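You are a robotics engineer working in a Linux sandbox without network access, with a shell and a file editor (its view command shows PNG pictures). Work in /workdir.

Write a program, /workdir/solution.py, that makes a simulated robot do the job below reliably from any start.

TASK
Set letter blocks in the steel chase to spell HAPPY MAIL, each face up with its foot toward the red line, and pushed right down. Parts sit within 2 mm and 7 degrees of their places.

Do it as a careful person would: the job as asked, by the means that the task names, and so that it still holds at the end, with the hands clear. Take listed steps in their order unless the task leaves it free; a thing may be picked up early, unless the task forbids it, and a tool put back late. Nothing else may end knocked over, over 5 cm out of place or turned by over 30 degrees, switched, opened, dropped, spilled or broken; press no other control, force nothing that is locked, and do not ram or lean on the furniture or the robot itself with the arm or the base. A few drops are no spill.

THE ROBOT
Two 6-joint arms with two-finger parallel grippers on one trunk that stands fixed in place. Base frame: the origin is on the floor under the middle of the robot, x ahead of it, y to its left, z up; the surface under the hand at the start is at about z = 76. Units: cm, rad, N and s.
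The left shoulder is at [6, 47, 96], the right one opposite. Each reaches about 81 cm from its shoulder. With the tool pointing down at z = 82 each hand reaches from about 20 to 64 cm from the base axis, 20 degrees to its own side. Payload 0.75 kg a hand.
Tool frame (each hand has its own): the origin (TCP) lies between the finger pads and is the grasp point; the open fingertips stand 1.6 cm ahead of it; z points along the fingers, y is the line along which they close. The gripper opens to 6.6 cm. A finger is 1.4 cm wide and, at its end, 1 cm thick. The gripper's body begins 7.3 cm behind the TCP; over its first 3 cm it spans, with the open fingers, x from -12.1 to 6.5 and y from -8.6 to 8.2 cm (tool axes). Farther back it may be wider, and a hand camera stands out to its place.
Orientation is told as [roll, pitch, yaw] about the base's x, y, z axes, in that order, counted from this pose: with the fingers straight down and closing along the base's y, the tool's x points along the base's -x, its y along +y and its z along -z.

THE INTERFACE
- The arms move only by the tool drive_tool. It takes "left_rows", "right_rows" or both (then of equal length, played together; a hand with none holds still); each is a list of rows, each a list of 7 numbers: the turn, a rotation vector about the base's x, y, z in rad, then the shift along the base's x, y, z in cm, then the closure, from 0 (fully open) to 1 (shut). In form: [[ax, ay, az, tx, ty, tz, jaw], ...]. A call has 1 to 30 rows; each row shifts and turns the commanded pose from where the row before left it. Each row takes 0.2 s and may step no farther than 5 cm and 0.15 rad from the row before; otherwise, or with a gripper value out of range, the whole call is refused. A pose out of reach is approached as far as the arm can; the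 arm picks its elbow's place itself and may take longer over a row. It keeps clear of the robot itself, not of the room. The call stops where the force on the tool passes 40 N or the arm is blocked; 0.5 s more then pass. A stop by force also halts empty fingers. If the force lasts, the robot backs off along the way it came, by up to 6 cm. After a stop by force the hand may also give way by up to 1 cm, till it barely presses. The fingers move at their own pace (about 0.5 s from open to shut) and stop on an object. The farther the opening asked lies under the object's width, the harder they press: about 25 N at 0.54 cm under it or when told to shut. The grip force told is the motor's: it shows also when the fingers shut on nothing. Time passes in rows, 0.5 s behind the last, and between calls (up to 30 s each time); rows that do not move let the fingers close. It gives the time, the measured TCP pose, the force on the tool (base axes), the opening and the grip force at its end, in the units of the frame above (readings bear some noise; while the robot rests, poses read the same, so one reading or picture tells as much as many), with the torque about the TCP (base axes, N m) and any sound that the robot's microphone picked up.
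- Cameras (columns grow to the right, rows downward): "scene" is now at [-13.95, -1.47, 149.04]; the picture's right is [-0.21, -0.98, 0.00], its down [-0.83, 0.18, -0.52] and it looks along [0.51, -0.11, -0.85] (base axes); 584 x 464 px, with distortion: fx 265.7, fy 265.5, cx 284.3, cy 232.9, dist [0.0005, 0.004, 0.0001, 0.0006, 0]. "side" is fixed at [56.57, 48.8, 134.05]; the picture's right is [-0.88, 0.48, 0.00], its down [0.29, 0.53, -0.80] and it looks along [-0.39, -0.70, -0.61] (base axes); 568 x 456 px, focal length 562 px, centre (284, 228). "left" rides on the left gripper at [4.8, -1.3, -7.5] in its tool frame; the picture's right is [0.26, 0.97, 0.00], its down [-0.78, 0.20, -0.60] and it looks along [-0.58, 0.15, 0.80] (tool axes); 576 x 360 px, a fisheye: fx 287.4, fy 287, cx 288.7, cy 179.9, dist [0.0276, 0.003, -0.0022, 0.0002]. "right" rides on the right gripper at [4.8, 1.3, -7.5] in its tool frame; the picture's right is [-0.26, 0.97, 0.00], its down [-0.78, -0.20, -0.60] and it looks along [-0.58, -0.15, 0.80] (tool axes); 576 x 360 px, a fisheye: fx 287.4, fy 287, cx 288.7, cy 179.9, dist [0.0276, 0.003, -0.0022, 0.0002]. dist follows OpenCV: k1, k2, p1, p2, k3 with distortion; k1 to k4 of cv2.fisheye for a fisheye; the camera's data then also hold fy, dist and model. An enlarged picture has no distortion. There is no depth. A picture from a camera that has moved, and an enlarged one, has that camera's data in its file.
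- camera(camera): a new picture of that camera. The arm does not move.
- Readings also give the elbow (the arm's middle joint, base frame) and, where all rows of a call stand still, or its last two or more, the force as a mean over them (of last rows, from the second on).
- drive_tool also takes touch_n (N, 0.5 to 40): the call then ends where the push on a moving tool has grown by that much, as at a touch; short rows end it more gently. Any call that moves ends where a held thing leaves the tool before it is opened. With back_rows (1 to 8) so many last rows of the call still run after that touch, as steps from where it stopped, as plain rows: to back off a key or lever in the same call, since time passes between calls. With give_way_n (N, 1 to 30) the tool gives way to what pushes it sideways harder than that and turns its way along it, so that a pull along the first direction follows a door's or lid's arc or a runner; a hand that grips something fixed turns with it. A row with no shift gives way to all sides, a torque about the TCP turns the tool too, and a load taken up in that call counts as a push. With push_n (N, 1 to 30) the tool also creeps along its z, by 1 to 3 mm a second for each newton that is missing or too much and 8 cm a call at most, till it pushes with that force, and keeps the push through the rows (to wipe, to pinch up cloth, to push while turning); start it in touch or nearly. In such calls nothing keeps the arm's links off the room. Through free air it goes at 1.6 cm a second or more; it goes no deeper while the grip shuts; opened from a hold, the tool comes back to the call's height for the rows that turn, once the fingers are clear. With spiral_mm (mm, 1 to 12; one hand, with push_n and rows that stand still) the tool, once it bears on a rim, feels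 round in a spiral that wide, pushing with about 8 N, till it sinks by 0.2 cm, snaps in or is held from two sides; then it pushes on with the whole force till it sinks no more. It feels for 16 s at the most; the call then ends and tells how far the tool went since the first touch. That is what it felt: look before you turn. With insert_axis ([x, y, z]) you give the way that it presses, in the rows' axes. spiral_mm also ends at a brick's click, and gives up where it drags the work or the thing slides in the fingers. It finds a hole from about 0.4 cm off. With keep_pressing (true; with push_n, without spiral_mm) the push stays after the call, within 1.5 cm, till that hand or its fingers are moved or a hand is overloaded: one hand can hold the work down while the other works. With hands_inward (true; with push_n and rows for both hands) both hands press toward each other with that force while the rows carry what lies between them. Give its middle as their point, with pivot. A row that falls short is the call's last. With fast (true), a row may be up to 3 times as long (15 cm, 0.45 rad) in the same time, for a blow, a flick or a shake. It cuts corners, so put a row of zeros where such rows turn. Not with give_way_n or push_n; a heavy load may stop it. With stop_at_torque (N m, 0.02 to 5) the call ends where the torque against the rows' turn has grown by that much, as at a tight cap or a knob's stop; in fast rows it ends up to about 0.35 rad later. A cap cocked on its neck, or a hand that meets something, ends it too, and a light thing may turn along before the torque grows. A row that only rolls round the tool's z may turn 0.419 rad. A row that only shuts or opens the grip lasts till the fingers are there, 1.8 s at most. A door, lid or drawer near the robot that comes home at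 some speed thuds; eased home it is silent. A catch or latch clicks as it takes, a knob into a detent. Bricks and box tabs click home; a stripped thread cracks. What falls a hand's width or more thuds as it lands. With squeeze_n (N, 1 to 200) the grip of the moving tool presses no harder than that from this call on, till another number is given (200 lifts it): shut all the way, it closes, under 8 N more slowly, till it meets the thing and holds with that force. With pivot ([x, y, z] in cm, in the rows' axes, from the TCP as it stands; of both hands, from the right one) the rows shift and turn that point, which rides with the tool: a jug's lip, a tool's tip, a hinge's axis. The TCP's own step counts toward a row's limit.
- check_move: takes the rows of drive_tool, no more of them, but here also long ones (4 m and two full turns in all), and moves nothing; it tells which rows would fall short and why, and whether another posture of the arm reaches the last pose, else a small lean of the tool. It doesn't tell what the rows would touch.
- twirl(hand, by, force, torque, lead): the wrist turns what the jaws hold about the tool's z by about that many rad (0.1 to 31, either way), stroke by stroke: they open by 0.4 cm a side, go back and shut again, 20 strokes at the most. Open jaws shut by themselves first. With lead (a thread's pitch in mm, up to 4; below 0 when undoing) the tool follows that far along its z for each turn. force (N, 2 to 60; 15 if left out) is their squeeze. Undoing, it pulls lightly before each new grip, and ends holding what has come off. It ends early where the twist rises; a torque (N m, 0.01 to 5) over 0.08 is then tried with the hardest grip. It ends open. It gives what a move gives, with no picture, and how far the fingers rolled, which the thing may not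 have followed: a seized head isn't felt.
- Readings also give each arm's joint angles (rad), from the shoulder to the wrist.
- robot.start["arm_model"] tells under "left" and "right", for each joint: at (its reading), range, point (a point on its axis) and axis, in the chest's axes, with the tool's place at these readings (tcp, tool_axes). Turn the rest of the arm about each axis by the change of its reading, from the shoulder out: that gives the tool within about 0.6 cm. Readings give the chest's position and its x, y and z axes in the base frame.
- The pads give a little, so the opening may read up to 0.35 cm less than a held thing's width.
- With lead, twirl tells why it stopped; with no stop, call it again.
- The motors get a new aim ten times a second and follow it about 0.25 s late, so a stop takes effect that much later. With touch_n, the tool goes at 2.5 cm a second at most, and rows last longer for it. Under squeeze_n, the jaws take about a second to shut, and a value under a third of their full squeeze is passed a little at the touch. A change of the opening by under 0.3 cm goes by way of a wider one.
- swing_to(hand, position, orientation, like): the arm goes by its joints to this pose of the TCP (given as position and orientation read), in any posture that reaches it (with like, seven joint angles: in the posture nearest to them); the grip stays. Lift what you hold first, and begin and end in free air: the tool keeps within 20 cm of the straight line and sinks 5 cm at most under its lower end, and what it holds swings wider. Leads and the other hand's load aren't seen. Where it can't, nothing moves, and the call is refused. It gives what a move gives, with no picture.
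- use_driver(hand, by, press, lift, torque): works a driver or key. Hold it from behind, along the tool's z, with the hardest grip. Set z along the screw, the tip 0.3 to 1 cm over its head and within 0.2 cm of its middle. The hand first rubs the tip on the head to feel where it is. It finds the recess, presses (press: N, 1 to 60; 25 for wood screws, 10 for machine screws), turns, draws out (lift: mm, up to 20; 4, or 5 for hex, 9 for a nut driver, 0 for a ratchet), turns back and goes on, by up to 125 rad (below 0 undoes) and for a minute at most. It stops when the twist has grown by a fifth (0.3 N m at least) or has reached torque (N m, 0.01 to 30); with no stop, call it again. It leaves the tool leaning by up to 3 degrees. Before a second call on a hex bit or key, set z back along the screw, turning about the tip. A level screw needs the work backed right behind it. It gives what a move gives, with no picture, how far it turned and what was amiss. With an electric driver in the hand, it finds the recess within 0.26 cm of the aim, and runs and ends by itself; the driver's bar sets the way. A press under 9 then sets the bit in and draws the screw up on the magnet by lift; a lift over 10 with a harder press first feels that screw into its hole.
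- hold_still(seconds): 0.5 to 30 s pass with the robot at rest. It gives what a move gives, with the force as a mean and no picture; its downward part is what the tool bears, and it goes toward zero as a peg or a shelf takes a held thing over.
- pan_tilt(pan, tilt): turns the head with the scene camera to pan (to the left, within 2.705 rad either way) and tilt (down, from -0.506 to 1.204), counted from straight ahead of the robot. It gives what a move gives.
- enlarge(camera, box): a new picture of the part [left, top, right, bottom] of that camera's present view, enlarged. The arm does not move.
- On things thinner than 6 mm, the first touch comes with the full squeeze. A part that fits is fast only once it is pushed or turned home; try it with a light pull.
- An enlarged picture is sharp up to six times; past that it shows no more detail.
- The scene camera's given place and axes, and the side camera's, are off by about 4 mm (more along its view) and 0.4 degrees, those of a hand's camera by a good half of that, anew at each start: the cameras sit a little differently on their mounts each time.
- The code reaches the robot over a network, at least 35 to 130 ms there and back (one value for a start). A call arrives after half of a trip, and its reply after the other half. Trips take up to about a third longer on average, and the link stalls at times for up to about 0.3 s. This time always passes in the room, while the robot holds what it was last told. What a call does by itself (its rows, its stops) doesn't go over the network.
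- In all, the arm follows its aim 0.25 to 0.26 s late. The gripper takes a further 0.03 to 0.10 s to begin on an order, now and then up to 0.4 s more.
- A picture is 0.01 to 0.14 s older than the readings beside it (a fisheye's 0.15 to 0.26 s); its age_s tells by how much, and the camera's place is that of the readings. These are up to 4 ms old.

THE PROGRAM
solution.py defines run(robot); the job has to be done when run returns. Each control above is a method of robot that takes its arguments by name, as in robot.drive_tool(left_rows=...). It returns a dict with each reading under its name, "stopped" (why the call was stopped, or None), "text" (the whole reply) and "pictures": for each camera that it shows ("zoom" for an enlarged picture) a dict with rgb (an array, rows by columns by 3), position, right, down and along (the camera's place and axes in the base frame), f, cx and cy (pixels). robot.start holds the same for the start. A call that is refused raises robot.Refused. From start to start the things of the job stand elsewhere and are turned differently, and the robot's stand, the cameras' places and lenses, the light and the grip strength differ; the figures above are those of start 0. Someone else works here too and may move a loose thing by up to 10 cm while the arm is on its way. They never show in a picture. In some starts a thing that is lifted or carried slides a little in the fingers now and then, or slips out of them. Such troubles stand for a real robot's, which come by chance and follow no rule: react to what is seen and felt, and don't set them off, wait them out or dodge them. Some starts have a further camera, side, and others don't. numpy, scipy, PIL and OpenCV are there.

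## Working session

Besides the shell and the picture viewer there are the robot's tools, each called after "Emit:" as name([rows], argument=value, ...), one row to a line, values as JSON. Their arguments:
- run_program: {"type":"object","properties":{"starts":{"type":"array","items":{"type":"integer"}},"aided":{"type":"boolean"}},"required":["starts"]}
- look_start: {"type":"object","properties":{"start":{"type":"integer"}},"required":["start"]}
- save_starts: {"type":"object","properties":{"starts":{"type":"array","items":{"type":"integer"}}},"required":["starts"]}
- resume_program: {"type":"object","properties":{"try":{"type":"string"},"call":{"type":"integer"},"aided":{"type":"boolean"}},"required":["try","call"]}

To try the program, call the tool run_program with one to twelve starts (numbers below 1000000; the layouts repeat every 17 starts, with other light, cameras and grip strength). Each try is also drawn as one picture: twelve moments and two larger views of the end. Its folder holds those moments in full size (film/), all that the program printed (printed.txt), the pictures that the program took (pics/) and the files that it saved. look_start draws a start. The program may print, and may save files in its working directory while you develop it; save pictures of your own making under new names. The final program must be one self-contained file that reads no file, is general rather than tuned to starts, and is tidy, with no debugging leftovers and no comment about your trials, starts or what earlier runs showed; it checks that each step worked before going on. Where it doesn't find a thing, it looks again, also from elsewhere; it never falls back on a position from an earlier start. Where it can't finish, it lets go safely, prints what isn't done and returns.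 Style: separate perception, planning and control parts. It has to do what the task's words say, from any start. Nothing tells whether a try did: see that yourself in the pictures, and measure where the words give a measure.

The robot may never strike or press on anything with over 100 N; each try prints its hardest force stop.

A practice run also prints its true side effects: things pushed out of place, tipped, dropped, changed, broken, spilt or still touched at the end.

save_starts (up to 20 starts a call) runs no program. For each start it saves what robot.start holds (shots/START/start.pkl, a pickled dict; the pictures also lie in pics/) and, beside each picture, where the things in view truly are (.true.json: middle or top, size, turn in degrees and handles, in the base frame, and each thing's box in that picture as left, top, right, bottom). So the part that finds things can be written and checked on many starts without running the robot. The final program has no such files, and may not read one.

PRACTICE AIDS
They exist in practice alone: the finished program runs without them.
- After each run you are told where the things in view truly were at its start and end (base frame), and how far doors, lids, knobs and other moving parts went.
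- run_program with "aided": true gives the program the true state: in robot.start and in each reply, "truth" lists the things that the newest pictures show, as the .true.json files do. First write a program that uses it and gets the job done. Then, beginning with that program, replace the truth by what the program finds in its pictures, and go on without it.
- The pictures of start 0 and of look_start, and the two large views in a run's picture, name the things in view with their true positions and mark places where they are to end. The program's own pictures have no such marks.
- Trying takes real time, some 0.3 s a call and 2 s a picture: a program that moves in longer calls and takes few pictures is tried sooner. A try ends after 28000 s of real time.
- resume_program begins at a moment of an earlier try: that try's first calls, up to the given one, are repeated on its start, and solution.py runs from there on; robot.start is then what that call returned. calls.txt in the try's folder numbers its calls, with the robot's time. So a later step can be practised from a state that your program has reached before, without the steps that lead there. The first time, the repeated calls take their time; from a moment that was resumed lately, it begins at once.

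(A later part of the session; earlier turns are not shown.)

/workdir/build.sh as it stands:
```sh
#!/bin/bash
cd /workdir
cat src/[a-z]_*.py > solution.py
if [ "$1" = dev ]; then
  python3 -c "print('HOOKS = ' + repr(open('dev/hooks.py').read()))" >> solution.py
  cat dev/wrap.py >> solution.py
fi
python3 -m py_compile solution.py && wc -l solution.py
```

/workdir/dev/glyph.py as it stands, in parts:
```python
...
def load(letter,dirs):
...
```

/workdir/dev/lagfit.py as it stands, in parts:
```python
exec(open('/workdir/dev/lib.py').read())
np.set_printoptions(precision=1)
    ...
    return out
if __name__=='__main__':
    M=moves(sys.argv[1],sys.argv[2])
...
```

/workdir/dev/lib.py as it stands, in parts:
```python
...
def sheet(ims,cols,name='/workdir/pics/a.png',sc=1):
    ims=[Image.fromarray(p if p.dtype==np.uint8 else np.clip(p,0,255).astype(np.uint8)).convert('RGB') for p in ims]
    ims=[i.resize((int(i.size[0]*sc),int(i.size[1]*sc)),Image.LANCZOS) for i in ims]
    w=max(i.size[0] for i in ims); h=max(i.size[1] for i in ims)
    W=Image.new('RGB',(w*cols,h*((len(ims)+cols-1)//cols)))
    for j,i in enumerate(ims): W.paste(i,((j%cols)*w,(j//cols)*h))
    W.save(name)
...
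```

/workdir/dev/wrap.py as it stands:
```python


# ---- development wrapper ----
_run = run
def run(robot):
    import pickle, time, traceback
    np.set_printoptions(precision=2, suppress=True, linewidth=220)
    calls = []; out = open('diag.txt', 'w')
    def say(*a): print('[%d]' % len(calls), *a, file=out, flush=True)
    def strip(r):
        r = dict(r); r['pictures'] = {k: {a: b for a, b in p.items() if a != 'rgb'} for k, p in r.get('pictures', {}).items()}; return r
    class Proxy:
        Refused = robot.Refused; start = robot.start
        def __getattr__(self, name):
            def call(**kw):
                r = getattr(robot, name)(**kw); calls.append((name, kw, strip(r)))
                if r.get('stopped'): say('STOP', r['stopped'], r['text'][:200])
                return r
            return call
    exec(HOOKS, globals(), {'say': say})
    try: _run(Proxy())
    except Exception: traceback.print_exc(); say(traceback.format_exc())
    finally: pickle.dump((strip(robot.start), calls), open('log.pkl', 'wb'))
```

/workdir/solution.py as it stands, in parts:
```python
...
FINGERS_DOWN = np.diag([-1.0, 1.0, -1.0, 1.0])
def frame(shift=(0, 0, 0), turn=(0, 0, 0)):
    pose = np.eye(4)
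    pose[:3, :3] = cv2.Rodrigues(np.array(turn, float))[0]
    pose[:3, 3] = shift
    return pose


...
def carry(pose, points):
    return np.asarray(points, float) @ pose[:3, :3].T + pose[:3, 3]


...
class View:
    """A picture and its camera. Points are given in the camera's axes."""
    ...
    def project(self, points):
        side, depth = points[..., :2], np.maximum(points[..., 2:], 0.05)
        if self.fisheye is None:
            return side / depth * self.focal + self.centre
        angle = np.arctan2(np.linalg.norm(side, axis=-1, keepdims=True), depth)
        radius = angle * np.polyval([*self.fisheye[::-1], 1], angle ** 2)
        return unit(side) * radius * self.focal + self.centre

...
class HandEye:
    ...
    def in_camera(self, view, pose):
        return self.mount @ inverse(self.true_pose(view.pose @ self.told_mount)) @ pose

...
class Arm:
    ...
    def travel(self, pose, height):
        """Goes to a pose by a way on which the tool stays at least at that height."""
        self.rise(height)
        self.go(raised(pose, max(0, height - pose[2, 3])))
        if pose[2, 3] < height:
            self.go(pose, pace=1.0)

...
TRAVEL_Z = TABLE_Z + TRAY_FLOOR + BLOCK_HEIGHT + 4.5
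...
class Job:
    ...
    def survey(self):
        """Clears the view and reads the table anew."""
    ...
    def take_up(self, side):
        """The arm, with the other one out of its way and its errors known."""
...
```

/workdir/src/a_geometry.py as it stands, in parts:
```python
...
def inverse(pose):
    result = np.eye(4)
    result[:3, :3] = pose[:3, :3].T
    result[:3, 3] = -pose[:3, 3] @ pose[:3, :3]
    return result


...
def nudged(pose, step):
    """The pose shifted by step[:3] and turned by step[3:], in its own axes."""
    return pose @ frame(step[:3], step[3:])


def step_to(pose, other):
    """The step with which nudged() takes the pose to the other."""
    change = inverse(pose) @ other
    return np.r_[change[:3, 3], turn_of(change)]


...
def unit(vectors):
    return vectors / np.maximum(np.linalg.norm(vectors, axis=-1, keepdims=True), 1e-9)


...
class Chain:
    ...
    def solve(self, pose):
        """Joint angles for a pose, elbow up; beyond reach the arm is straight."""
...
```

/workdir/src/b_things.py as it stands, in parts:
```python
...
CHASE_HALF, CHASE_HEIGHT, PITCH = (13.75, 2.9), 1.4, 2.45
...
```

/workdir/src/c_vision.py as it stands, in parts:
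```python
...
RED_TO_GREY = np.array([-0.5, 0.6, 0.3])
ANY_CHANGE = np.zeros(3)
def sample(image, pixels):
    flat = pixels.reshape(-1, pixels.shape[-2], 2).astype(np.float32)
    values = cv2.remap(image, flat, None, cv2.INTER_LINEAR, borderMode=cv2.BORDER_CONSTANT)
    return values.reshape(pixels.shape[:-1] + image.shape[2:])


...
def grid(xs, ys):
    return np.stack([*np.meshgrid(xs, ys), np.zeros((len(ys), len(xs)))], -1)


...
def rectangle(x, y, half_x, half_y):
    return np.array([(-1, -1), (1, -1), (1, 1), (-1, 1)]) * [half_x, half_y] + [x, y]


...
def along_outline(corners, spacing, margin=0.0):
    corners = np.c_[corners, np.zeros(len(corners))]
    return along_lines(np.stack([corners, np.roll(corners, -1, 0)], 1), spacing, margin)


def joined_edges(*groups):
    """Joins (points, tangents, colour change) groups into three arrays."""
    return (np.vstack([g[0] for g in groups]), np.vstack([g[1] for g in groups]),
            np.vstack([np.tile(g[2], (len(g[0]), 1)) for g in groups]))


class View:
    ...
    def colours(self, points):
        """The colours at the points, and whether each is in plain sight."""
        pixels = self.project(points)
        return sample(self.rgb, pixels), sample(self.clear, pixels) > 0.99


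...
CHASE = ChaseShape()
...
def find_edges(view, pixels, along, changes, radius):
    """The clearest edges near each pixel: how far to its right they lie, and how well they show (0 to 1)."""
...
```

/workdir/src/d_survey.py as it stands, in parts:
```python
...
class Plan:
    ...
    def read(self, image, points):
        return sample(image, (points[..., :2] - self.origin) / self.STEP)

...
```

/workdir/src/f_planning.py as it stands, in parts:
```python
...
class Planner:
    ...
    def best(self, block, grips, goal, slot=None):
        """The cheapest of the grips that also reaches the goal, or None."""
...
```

View /workdir/pics/a.png

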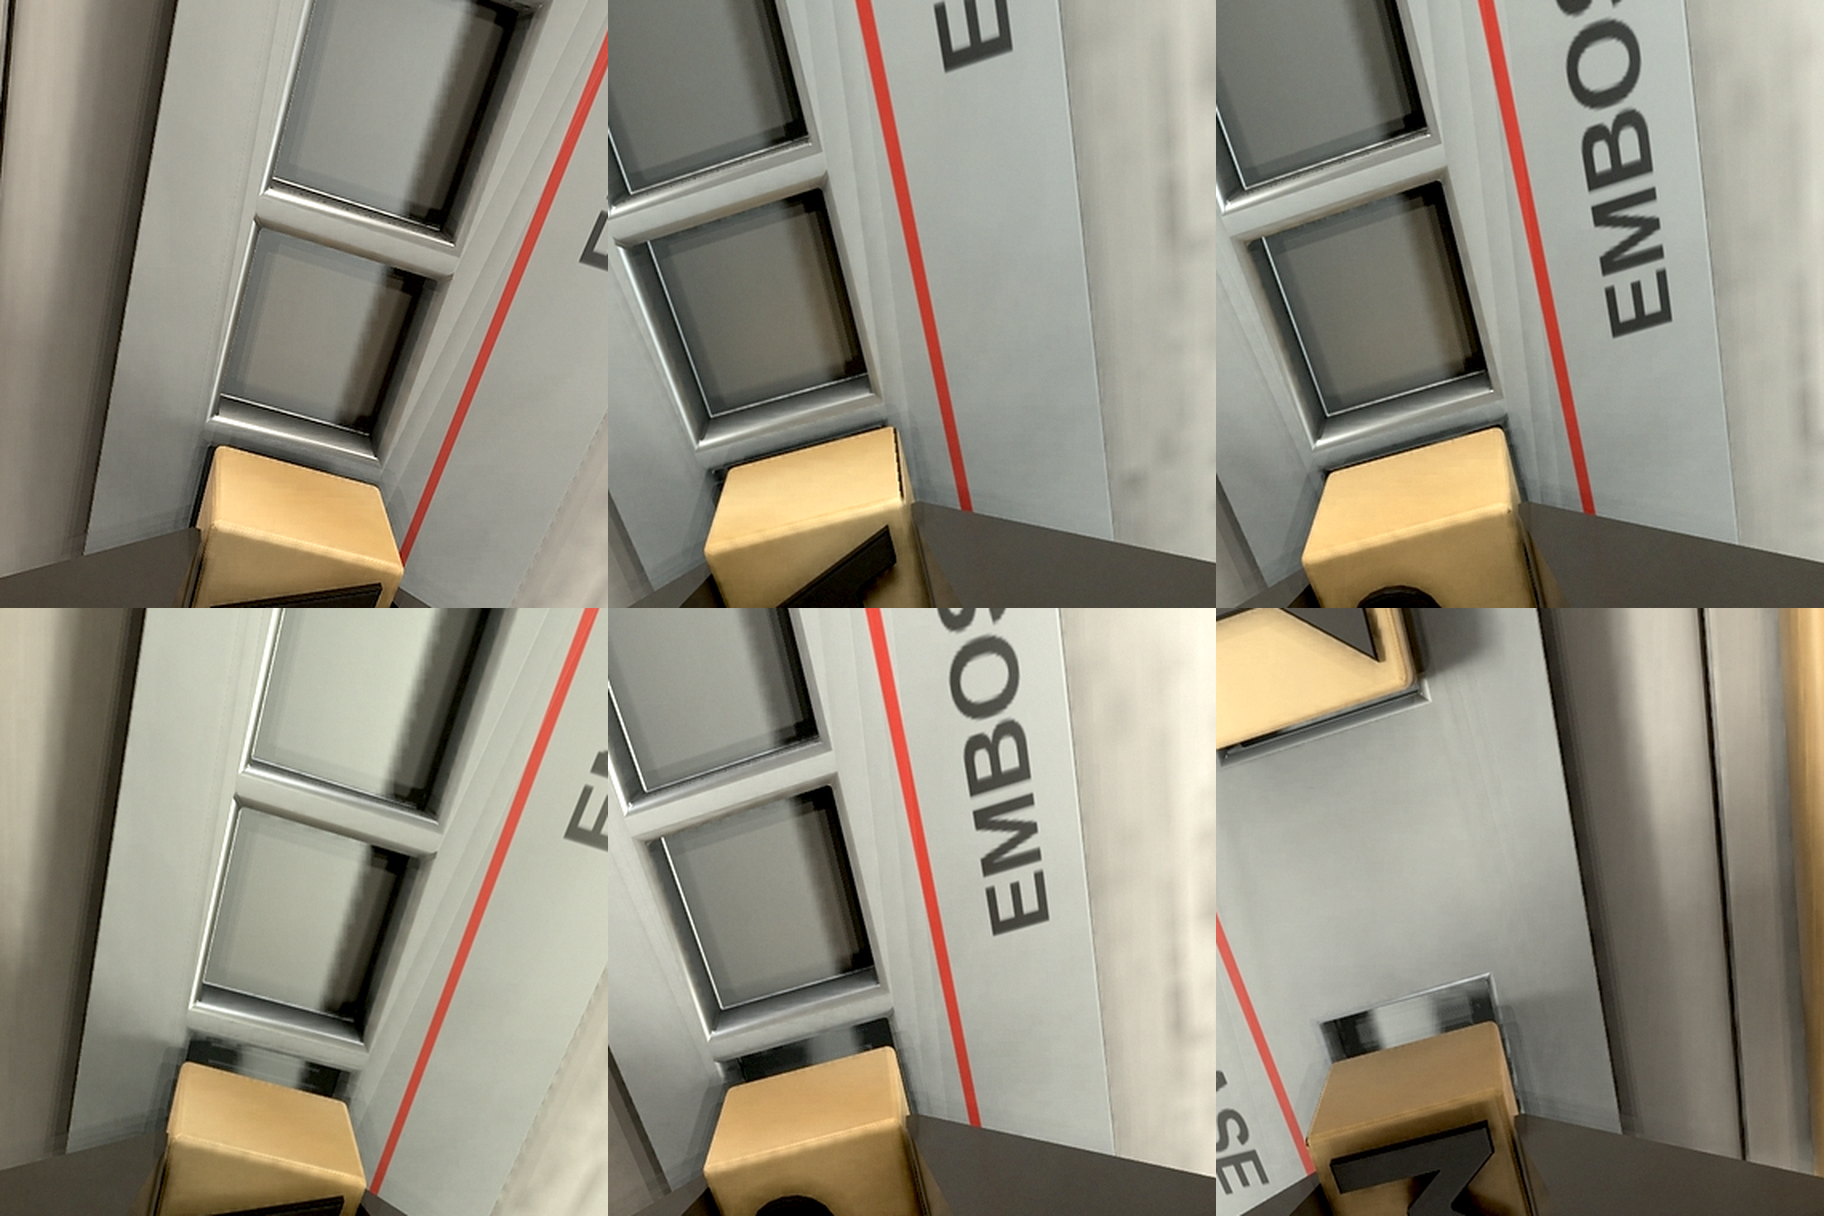

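```bash
cd /workdir && cat runs/005_start14/solution.py | head -70; ls runs/005_start14/pics | head -80 | tr '\n' ' '; cat dev/bundle.py
```

```text
import numpy as np, pickle, time
from scipy.spatial.transform import Rotation as Rot
R0=np.diag([-1.,1,-1])
J6=[0,1,3,4,5,6]
def rv(v): return Rot.from_rotvec(v).as_matrix()
def logr(R): return Rot.from_matrix(R).as_rotvec()
def rpy(o): return Rot.from_euler('xyz',o).as_matrix()@R0
class Kin:
    def __init__(s,start,side):
        m=start['arm_model'][side]
        C=np.array(start['chest axes'],float).T; c=np.array(start['chest position'],float)
        s.q0=np.array(m['at'])[J6]; s.rng=np.array(m['range'])[J6]
        s.pt=np.array(m['point'])[J6]@C.T+c
        s.ax=np.array(m['axis'])[J6]@C.T; s.ax/=np.linalg.norm(s.ax,axis=1)[:,None]
        s.p0=C@np.array(m['tcp'])+c
        s.R0=Rot.from_matrix(C@np.array(m['tool_axes']).T).as_matrix()
    def fk(s,q,jac=False):
        R=np.eye(3); t=np.zeros(3); A=[];P=[]
        for i in range(6):
            A.append(R@s.ax[i]); P.append(R@s.pt[i]+t)
            Ri=rv(s.ax[i]*(q[i]-s.q0[i]))
            t=t+R@(s.pt[i]-Ri@s.pt[i]); R=R@Ri
        p=R@s.p0+t; Rt=R@s.R0
        if not jac: return p,Rt
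        A=np.array(A);P=np.array(P)
        return p,Rt,np.vstack([np.cross(A,p-P).T,A.T])
    def ik(s,p,R,q):
        q=np.array(q,float)
        for _ in range(60):
            pp,RR,J=s.fk(q,True)
            e=np.r_[p-pp,logr(R@RR.T)]
            W=np.array([1,1,1,20,20,20.])
            d=np.linalg.solve((J*W[:,None]).T@(J*W[:,None])+1e-3*np.eye(6),(J*W[:,None]).T@(e*W))
            q+=d*min(1,0.3/max(1e-9,np.abs(d).max()))
            if np.abs(d).max()<1e-7: break
        return q
import cv2
class Cam:
    def __init__(s,pic):
        s.rgb=pic.get('rgb'); s.p=np.array(pic['position'],float)
        s.R=Rot.from_matrix(np.array([pic['right'],pic['down'],pic['along']],float).T).as_matrix()
        s.f=np.array([pic['f'],pic.get('fy',pic['f'])]); s.c=np.array([pic['cx'],pic['cy']])
        s.model=pic.get('model'); s.k=np.array(pic.get('dist',[0]*5),float)
    def pc(s,X):
        X=np.asarray(X,float); z=np.maximum(X[...,2:],1e-6)
        if s.model=='fisheye':
            r=np.maximum(np.linalg.norm(X[...,:2],axis=-1,keepdims=True),1e-9); t=np.arctan2(r,X[...,2:]); t2=t*t; k=s.k
            u=X[...,:2]/r*t*(1+t2*(k[0]+t2*(k[1]+t2*(k[2]+t2*k[3]))))
        else:
            u=X[...,:2]/z
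            if s.model=='radial':
                k=s.k; x,y=u[...,0],u[...,1]; r2=x*x+y*y; g=1+r2*(k[0]+r2*(k[1]+r2*k[4]))
                u=np.stack([x*g+2*k[2]*x*y+k[3]*(r2+2*x*x),y*g+k[2]*(r2+2*y*y)+2*k[3]*x*y],-1)
        return u*s.f+s.c
    def proj(s,P): return s.pc((np.asarray(P,float)-s.p)@s.R)
    def ray(s,uv):
        u=(np.asarray(uv,float)-s.c)/s.f
        if s.model=='fisheye':
            d=np.maximum(np.linalg.norm(u,axis=-1,keepdims=True),1e-9); t=d.copy(); k=s.k
            for _ in range(8):
                t2=t*t; t=d/(1+t2*(k[0]+t2*(k[1]+t2*(k[2]+t2*k[3]))))
            return np.concatenate([u/d*np.sin(t),np.cos(t)],-1)
        v=np.concatenate([u,np.ones_like(u[...,:1])],-1); return v/np.linalg.norm(v,axis=-1,keepdims=True)
def pose(yaw,lean=0):
    return rv([0,0,yaw])@R0@rv([0,lean,0])
class Simple:
    def __init__(s,robot,side):
        s.rb=robot; s.side=side; s.K=Kin(robot.start,side); s.p=np.array(robot.start[side+'_position']); s.yaw=0; s.lean=0; s.r=robot.start; s.jaw=0
    def go(s,p,yaw=None,lean=None,jaw=None,hold=1,step=2.5,**kw):
        yaw=s.yaw if yaw is None else yaw; lean=s.lean if lean is None else lean; s.jaw=s.jaw if jaw is None else jaw
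000_left.json 000_left.png 000_right.json 000_right.png 000_scene.json 000_scene.png 000_side.json 000_side.png 003_right.json 003_right.png 004_zoom.json 004_zoom.png 007_right.json 007_right.png 008_zoom.json 008_zoom.png 010_right.json 010_right.png 011_zoom.json 011_zoom.png 014_right.json 014_right.png 015_zoom.json 015_zoom.png 017_right.json 017_right.png 018_zoom.json 018_zoom.png 021_right.json 021_right.png 022_zoom.json 022_zoom.png 024_right.json 024_right.png 025_zoom.json 025_zoom.png 027_right.json 027_right.png 028_zoom.json 028_zoom.png 031_right.json 031_right.png 032_zoom.json 032_zoom.png 034_right.json 034_right.png 035_zoom.json 035_zoom.png 039_right.json 039_right.png 040_zoom.json 040_zoom.png 042_right.json 042_right.png 043_zoom.json 043_zoom.png 046_right.json 046_right.png 047_zoom.json 047_zoom.png 049_right.json 049_right.png 050_zoom.json 050_zoom.png 052_right.json 052_right.png 053_zoom.json 053_zoom.png 056_right.json 056_right.png 057_zoom.json 057_zoom.png 059_right.json 059_right.png 060_zoom.json 060_zoom.png 062_right.json 062_right.png 063_zoom.json 063_zoom.png __name__='x'
exec(open('/workdir/dev/glyph.py').read())
L=sys.argv[1]; S=LETTERS[L]; D=[list(d) for d in load(L,sys.argv[2:])]
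base=dict(sx=1,sy=1,ox=0,oy=0,fat=0,RELIEF=RELIEF,BLOCK_ROUNDING=BLOCK_ROUNDING,BLOCK_HEIGHT=BLOCK_HEIGHT)
O0=S.outline.copy(); names=list(base); val=np.array(list(base.values()),float); v0=val.copy()
def setp(val):
    p=dict(zip(names,val))
    for k in names[5:]: globals()[k]=p[k]
    S.outline=O0*[p['sx'],p['sy'],1]+[p['ox'],p['oy'],0]+p['fat']*np.cross(S.tangents,Z)
for it in range(7):
    H=np.diag(1/np.array([.05,.05,.05,.05,.03,.05,.05,.05])**2); b=-H@(val-v0); keep=[]; rs=[]
    for d in D:
        v,pose=d[:2]; setp(val); eye=inverse(pose)[:3,3]
        P,T,g,o,q,J=residuals(v,S,pose,3); w=q*np.exp(-.5*(o/max(.7,2-it*.4))**2)/2
        w[~g]*=3
        u=v.project(carry(pose,P)); n=unit(v.project(carry(pose,P+.01*T))-u)[:,::-1]*[-1,1]; E=[]
        for k in range(len(val)):
            setp(val+1e-6*np.eye(len(val))[k]); P2=S.edges(eye)[0]; E.append(((v.project(carry(pose,P2))-u)*n).sum(1)/1e-6)
        E=np.array(E).T; A=J.T@(J*w[:,None])+np.diag([1]*3+[300]*3); B=J.T@(E*w[:,None]); c=J.T@(w*o)
        H+=E.T@(E*w[:,None])-B.T@np.linalg.solve(A,B); b+=E.T@(w*o)-B.T@np.linalg.solve(A,c); keep.append((A,B,c)); rs.append([np.sqrt((w*o*o)[m].sum()/w[m].sum()) for m in(g,~g)])
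    x=np.linalg.solve(H,b); val+=x
    for d,(A,B,c) in zip(D,keep): d[1]=nudged(d[1],np.linalg.solve(A,c-B@x))
    print(dict(zip(names,val.round(3).tolist())),np.mean(rs,0))
for v,pose,held,prior in D: print(int(held),step_to(prior,pose)*[10,10,10,57,57,57])
setp(val); sheet([crop(d[0],[(S,d[1],(0,255,0))],d[0].project(carry(d[1],-Z)),105,4) for d in (D[2],D[14])],2)
```

```bash
cd /workdir && cat > dev/x3.py <<'E'

def run(robot):
    import pickle
    job = Job(robot); job.survey(); arm = job.take_up('right'); out = []
    C = job.scene.chase
    for (dx, dy, h, yaw) in ((0, 0, 6, 0), (3.5, -6, 5, 0), (-1, 6, 5, 0), (2, 8, 4, -1.57)):
        arm.travel(frame(C[:3, 3] + [dx + 4.8 * np.cos(yaw), dy + 4.8 * np.sin(yaw), h], yaw * Z) @ FINGERS_DOWN, TRAVEL_Z)
        robot.hold_still(seconds=1)
        wide = robot.camera(camera='right')['pictures']['right']; v = View(wide)
        pose = arm.eye.in_camera(v, C); pics = [wide]
        for x in np.linspace(-12, 12, 7):
            u = v.project(carry(pose, [[x + a, b, 0] for a in (-2.4, 2.4) for b in (-3.1, 3.1)]))
            lo, hi = np.maximum(u.min(0), 0), np.minimum(u.max(0), [576, 360])
            if (hi - lo).min() > 20:
                pics.append(robot.enlarge(camera='right', box=[int(k) for k in (*lo, *hi)])['pictures']['zoom'])
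        out.append((v.pose @ pose, pics))
    pickle.dump(out, open('shots.pkl', 'wb'))
E
./build.sh; cat dev/x3.py >> solution.py
```

```text
1249 solution.py
```

Emit:
run_program(starts=[5,14], aided=true)

```text
start 5: the program crashed; ended at 39 s after 31 calls; force stops 0; side effects: none; picture: runs/013_start5/film.png
truly, at the start (base frame, cm): letter h block middle [48.1, 3.6, 77.6], turned -10.0 degrees; letter a block middle [43.7, -6.9, 77.6], turned 175.0 degrees; letter p block middle [43.4, 9.5, 77.6], turned -2.0 degrees; letter p block middle [49.1, -6.8, 77.6], turned 100.0 degrees; letter y block middle [43.5, 4.0, 77.6], turned -100.0 degrees; letter m block middle [42.4, -13.7, 77.6], turned 54.0 degrees; letter a block middle [47.5, 22.5, 77.6], turned -117.0 degrees; letter i block middle [48.6, 14.9, 77.6], turned -89.0 degrees; letter l block middle [43.1, 20.0, 77.6], turned -81.0 degrees; steel chase middle [34.2, 1.0, 76.7], turned -90.0 degrees; letter e block middle [43.6, -1.2, 77.6], turned -77.0 degrees; letter r block middle [49.0, -1.5, 77.6], turned -99.0 degrees; type tray middle [46.2, 4.0, 76.5], turned -89.0 degrees; letter t block middle [49.2, -12.0, 77.6], turned -79.0 degrees; letter s block middle [48.8, 9.4, 77.6], turned -99.0 degrees; letter o block middle [43.2, 14.8, 77.6], turned -94.0 degrees
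truly, at the end (base frame, cm): letter h block middle [48.1, 3.6, 77.6], turned -10.0 degrees; letter a block middle [43.7, -6.9, 77.6], turned 175.0 degrees; letter p block middle [43.4, 9.5, 77.6], turned -2.0 degrees; letter p block middle [49.1, -6.8, 77.6], turned 100.0 degrees; letter y block middle [43.5, 4.0, 77.6], turned -100.0 degrees; letter m block middle [42.4, -13.7, 77.6], turned 54.0 degrees; letter a block middle [47.5, 22.5, 77.6], turned -117.0 degrees; letter i block middle [48.6, 14.9, 77.6], turned -89.0 degrees; letter l block middle [43.1, 20.0, 77.6], turned -81.0 degrees; letter e block middle [43.6, -1.2, 77.6], turned -77.0 degrees; letter r block middle [49.0, -1.5, 77.6], turned -99.0 degrees; letter t block middle [49.2, -12.0, 77.6], turned -79.0 degrees; type tray middle [46.2, 4.0, 76.5], turned -89.0 degrees; steel chase middle [34.2, 1.0, 76.7], turned -90.0 degrees; letter s block middle [48.8, 9.4, 77.6], turned -99.0 degrees; gift tag middle [59.5, 2.0, 76.0], turned 8.0 degrees
Traceback (most recent call last):
  File "solution.py", line 1256, in run
    arm.travel(frame(C[:3, 3] + [dx + 4.8 * np.cos(yaw), dy + 4.8 * np.sin(yaw), h], yaw * Z) @ FINGERS_DOWN, TRAVEL_Z)
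    ~~~~~~~~~~^^^^^^^^^^^^^^^^^^^^^^^^^^^^^^^^^^^^^^^^^^^^^^^^^^^^^^^^^^^^^^^^^^^^^^^^^^^^^^^^^^^^^^^^^^^^^^^^^^^^^^^^^
  File "solution.py", line 1030, in travel
    self.go(raised(pose, max(0, height - pose[2, 3])))
    ~~~~~~~^^^^^^^^^^^^^^^^^^^^^^^^^^^^^^^^^^^^^^^^^^^
  File "solution.py", line 1001, in go
    raise Setback(f"a pose is out of the {self.side} hand's reach")
<run_path>.Setback: a pose is out of the right hand's reach

start 14: the program ran to its end; ended at 47 s after 53 calls; force stops 0; side effects: none; picture: runs/013_start14/film.png
truly, at the start (base frame, cm): letter h block middle [43.8, -7.5, 77.6], turned -150.0 degrees; letter a block middle [38.9, -19.9, 77.6], turned 174.0 degrees; letter p block middle [38.9, -3.4, 77.6], turned -3.0 degrees; letter p block middle [42.9, -18.2, 77.6], turned -169.0 degrees; letter y block middle [38.9, -9.0, 77.6], turned -101.0 degrees; letter m block middle [27.8, -27.8, 77.2], turned -143.0 degrees; letter a block middle [44.3, 7.0, 77.6], turned -82.0 degrees; letter i block middle [44.3, 1.8, 77.6], turned -90.0 degrees; letter l block middle [38.6, 9.4, 77.6], turned 102.0 degrees; letter e block middle [38.9, -14.2, 77.6], turned -78.0 degrees; letter r block middle [44.3, -14.6, 77.6], turned -100.0 degrees; letter t block middle [44.3, -25.1, 77.6], turned -81.0 degrees; type tray middle [41.6, -9.0, 76.5], turned -90.0 degrees; steel chase middle [29.2, -9.0, 76.7], turned -90.0 degrees; letter s block middle [44.3, -3.7, 77.6], turned -101.0 degrees; letter o block middle [38.9, 1.8, 77.6], turned -95.0 degrees
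truly, at the end (base frame, cm): letter h block middle [43.8, -7.5, 77.6], turned -150.0 degrees; letter a block middle [38.9, -19.9, 77.6], turned 174.0 degrees; letter p block middle [38.9, -3.4, 77.6], turned -3.0 degrees; letter p block middle [42.9, -18.2, 77.6], turned -169.0 degrees; letter y block middle [38.9, -9.0, 77.6], turned -101.0 degrees; letter m block middle [27.8, -27.8, 77.2], turned -143.0 degrees; letter a block middle [44.3, 7.0, 77.6], turned -82.0 degrees; letter i block middle [44.3, 1.8, 77.6], turned -90.0 degrees; letter l block middle [38.6, 9.4, 77.6], turned 102.0 degrees; steel chase middle [29.2, -9.0, 76.7], turned -90.0 degrees; letter o block middle [38.9, 1.8, 77.6], turned -95.0 degrees; letter e block middle [38.9, -14.2, 77.6], turned -78.0 degrees; type tray middle [41.6, -9.0, 76.5], turned -90.0 degrees; letter s block middle [44.3, -3.7, 77.6], turned -101.0 degrees; letter r block middle [44.3, -14.6, 77.6], turned -100.0 degrees; letter t block middle [44.3, -25.1, 77.6], turned -81.0 degrees
```

```bash
cd /workdir && cat > dev/c1.py <<'E'
exec(open('/workdir/dev/lib.py').read())
S=pickle.load(open('/workdir/runs/013_start14/shots.pkl','rb'))
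class Marks:
    def edges(s,eye): return joined_edges((*CHASE.line,RED_TO_GREY),(*along_outline(rectangle(0,0,*CHASE_HALF),.1,.3),ANY_CHANGE))
def refine(views,W,shape,rad=(10,6,4,3,2,2)):
    for r in rad:
        H=np.diag([1.]*3+[100]*3); b=np.zeros(6); res=[]
        for v in views:
            pose=inverse(v.pose)@W; P,T,C=shape.edges(inverse(pose)[:3,3]); u=v.project(carry(pose,P)); m=sample(v.clear,u)>.99
            if m.sum()<3: continue
            P,T,C,u=P[m],T[m],C[m],u[m]; al=unit(v.project(carry(pose,P+.01*T))-u); o,q=find_edges(v,u,al,C,r); o,q=o[:,0],q[:,0]
            J=(np.stack([v.project(carry(nudged(pose,1e-4*a),P))-u for a in np.eye(6)],1)*al[:,None,::-1]*[-1,1]).sum(-1)/1e-4
            w=q/(1+(o/(r/2))**2)*np.where(abs(T[:,1])>.5,3,1); H+=J.T@(J*w[:,None]); b+=J.T@(w*o); res.append((w*o*o).sum()/w.sum())
        W=nudged(W,np.linalg.solve(H,b))
    print(np.sqrt(res)); return W
def rect(views,W,xs,ys,z=0):
    P=grid(xs,ys)+z*Z; out=np.zeros(P.shape,np.float32); best=np.full(P.shape[:2],-1.)
    for v in views:
        Pc=carry(inverse(v.pose)@W,P); c,ok=v.colours(Pc); sc=ok*(1e3-np.linalg.norm(v.project(Pc)-np.array(v.rgb.shape[1::-1])/2,axis=-1)); m=(sc>best)&ok; out[m]=c[m]; best[m]=sc[m]
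    return out
if __name__=='__main__':
    ims=[];G=[]
    for W,pics in S:
        views=[View(p) for p in pics[1:]]; print([(v.rgb.shape[:2],int(v.focal[0])) for v in views], inverse(W)@views[0].pose[:,3])
        W=refine(views,W,Marks()); G.append(W)
        ims.append(255*(rect(views,W,np.arange(-14.2,14.2,.016),np.arange(3.3,-3.3,-.016))/255)**.7)
    pickle.dump(G,open('/workdir/dev/c1.pkl','wb')); sheet(ims,1)
E
python3 dev/c1.py
```

```text
[((576, 576), 881), ((576, 576), 966), ((576, 576), 1014), ((576, 576), 986), ((576, 576), 880), ((576, 576), 740), ((576, 576), 662)] [-1.289  0.295 13.412  1.   ]
[0.274 0.235 0.25  0.14  0.386 0.547 0.562]
[((576, 576), 833), ((576, 576), 701)] [ 4.818  3.726 12.373  1.   ]
[0.088 0.356]
[((576, 576), 936), ((576, 576), 948), ((576, 576), 884), ((576, 576), 754), ((576, 576), 682), ((576, 576), 701), ((576, 576), 1084)] [-7.316 -0.726 12.233  1.   ]
[0.41  0.357 0.38  0.519 0.615 0.667 0.537]
[((576, 576), 690), ((576, 576), 824), ((576, 576), 1071), ((576, 576), 1260), ((576, 576), 1471), ((576, 576), 1674)] [-7.568  3.48  11.344  1.   ]
[0.372 0.638 0.779 0.745 0.61  0.682]
```

View /workdir/pics/a.png

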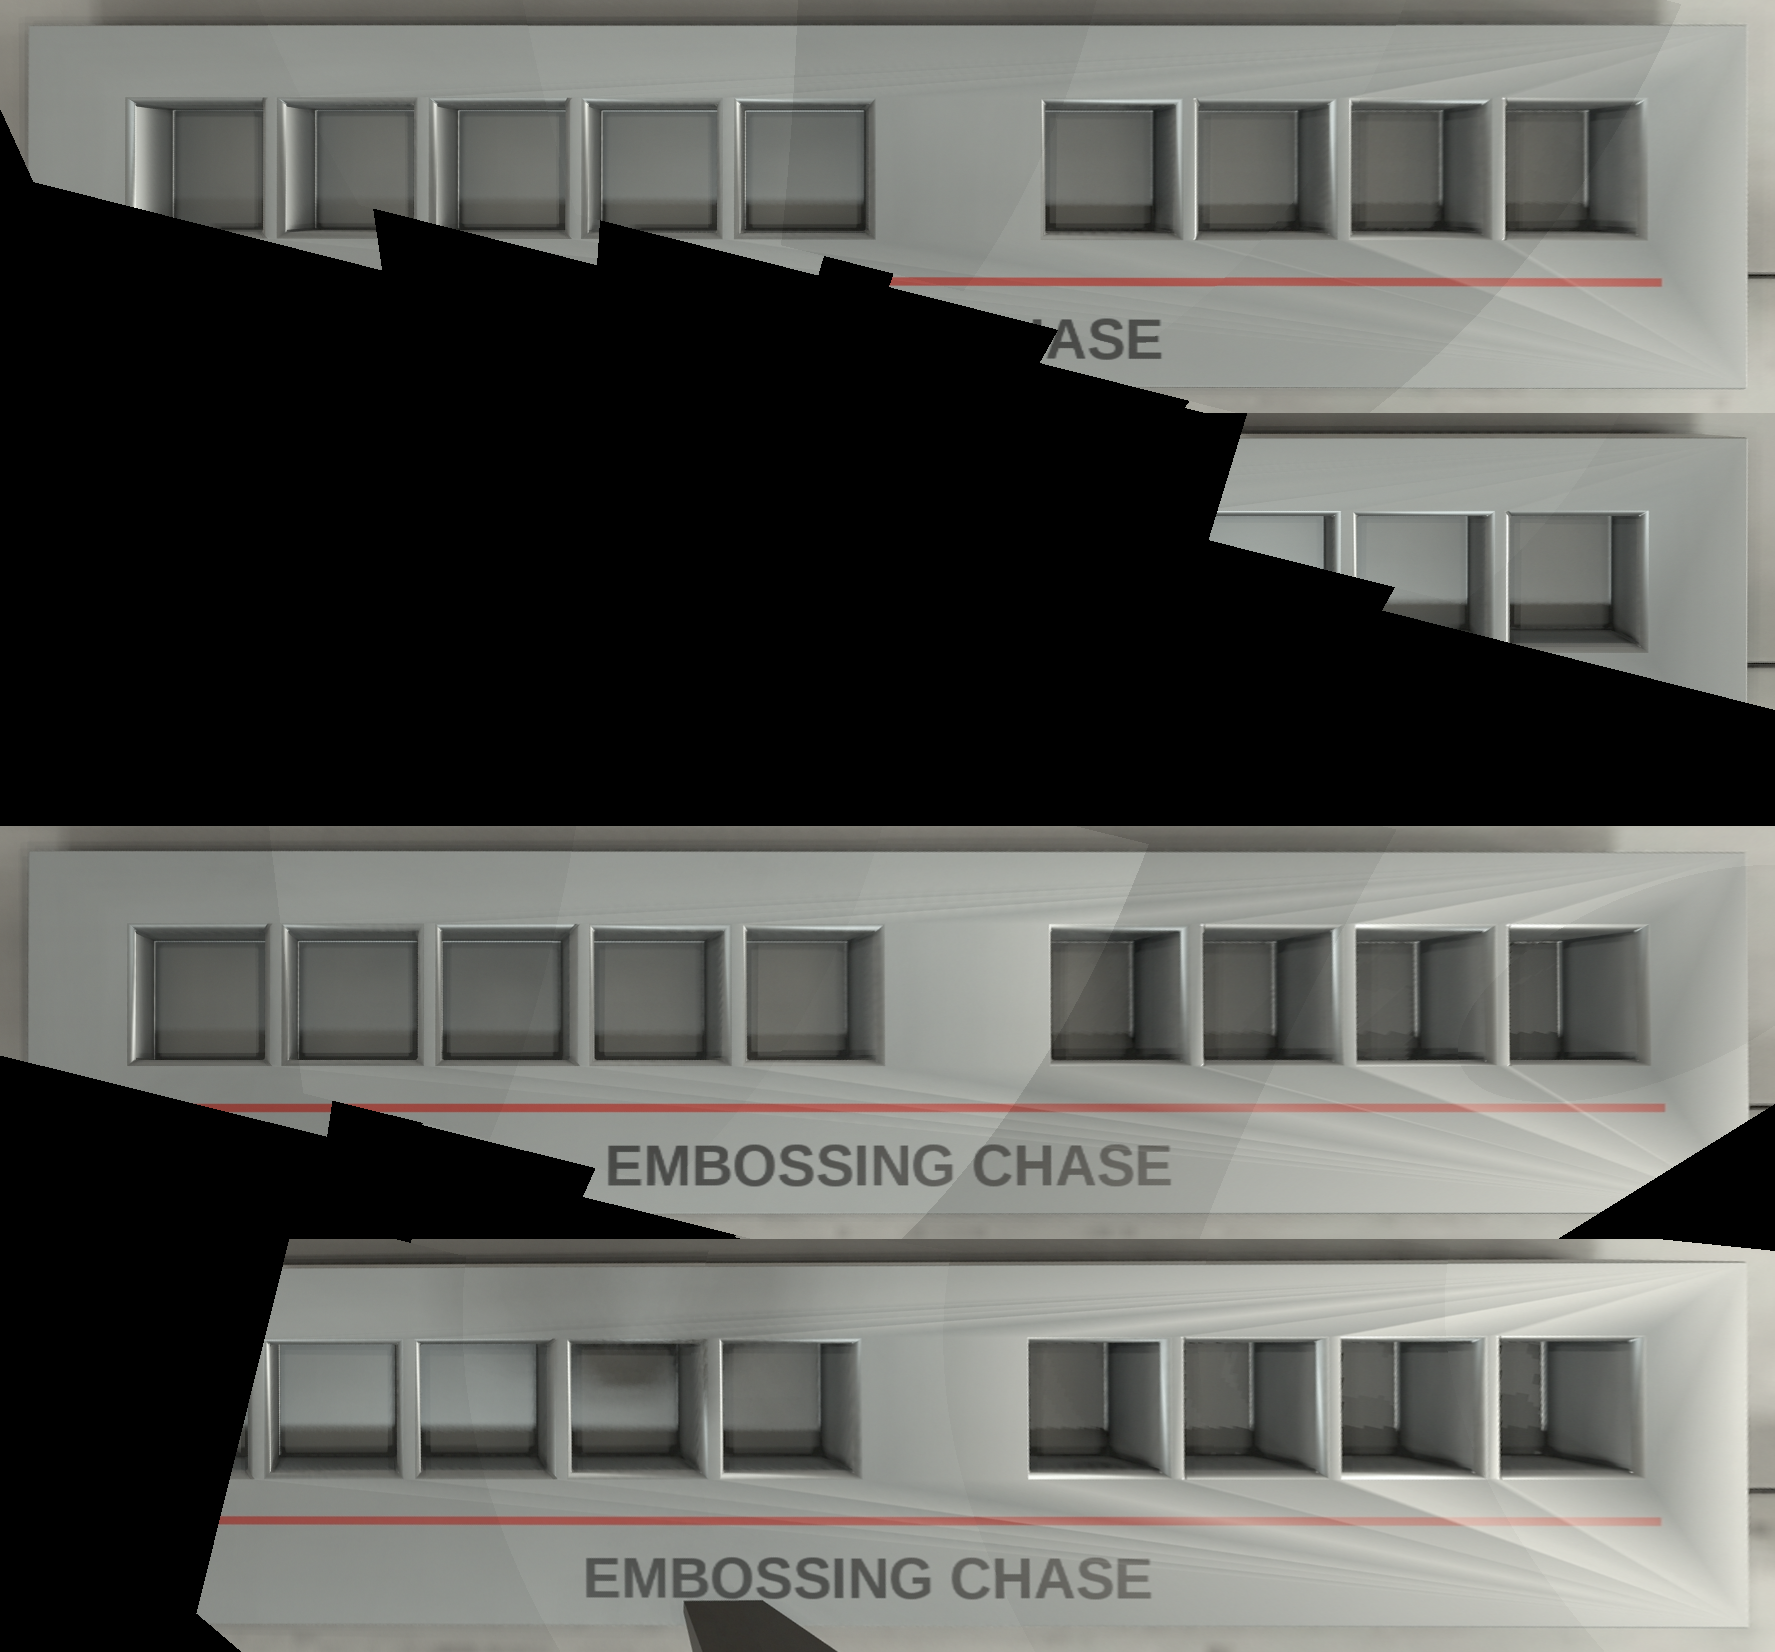

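```bash
cd /workdir && fc-list 2>/dev/null | head -5; find / -iname "*.ttf" -o -iname "*.otf" 2>/dev/null | grep -v proc | head -5; cat > dev/c2.py <<'E'
__name__='x'; exec(open('/workdir/dev/c1.py').read())
G=pickle.load(open('/workdir/dev/c1.pkl','rb'))
views=[View(p) for p in S[2][1][1:]]
class Mouths:
    def edges(s,eye): return joined_edges((*CHASE.line,RED_TO_GREY),(CHASE.mouths,CHASE.tangents,ANY_CHANGE))
W=refine(views,nudged(G[2],[.04,0,0,0,0,0]),Mouths(),(3,3,2,2,2)); print(step_to(G[2],W)); G[2]=W
pickle.dump(G,open('/workdir/dev/c2.pkl','wb'))
xs,ys=np.arange(-4.8,4.8,.005),np.arange(-1.6,-2.7,-.005)
inks=[]
for v in views:
    c,ok=v.colours(carry(inverse(v.pose)@W,grid(xs,ys))); g=c.mean(-1); g[~ok]=g[ok].max() if ok.any() else 1
    bg=gaussian_filter(cv2.morphologyEx(g,cv2.MORPH_CLOSE,np.ones((61,61))),6); inks.append(np.where(cv2.erode(ok.astype(np.uint8),np.ones((41,41)),borderValue=1)>0,1-g/bg,np.nan))
ink=np.nan_to_num(np.nanmean(inks,0)); top=gaussian_filter(cv2.dilate(gaussian_filter(ink,3),np.ones((221,121))),(0,30)); ink=ink/top
np.save('/workdir/dev/ink.npy',ink)
m=(gaussian_filter(ink,1.5)>.53).astype(np.uint8); im=cv2.cvtColor(np.uint8(255-200*np.clip(ink,0,1)),cv2.COLOR_GRAY2RGB)
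cs,_=cv2.findContours(m,cv2.RETR_LIST,cv2.CHAIN_APPROX_NONE); n=0
for c in sorted(cs,key=lambda c:c[:,0,0].min()):
    a=cv2.approxPolyDP(c,3.5,True); n+=len(a); cv2.polylines(im,[a],True,(255,0,0),1); p=c[:,0]; print(len(a),xs[p[:,0].min()].round(3),xs[p[:,0].max()].round(3),ys[p[:,1].max()].round(3),ys[p[:,1].min()].round(3))
print(n); sheet([im[:,:960],im[:,960:]],1,sc=1.9)
E
python3 dev/c2.py
```

```text
[0.793 0.732 0.483 0.412 0.457 0.473 0.542]
[ 0.024 -0.001  0.04  -0.007  0.003  0.   ]
13 -4.51 -4.0 -2.43 -1.8
14 -3.895 -3.255 -2.43 -1.8
10 -3.125 -2.57 -2.43 -1.8
8 -2.995 -2.7 -2.335 -2.145
7 -2.995 -2.74 -2.05 -1.895
16 -2.5 -1.865 -2.445 -1.785
12 -2.37 -1.995 -2.35 -1.88
28 -1.785 -1.25 -2.445 -1.785
29 -1.17 -0.63 -2.445 -1.785
5 -0.545 -0.415 -2.43 -1.8
10 -0.275 0.26 -2.43 -1.8
28 0.35 0.965 -2.445 -1.785
24 1.315 1.905 -2.45 -1.785
13 2.01 2.545 -2.43 -1.8
9 2.645 3.245 -2.43 -1.8
4 2.865 3.03 -2.17 -1.93
29 3.315 3.855 -2.45 -1.785
14 3.94 4.455 -2.435 -1.8
273/workdir/dev/c2.py:13: RuntimeWarning: Mean of empty slice
  ink=np.nan_to_num(np.nanmean(inks,0)); top=gaussian_filter(cv2.dilate(gaussian_filter(ink,3),np.ones((221,121))),(0,30)); ink=ink/top
```

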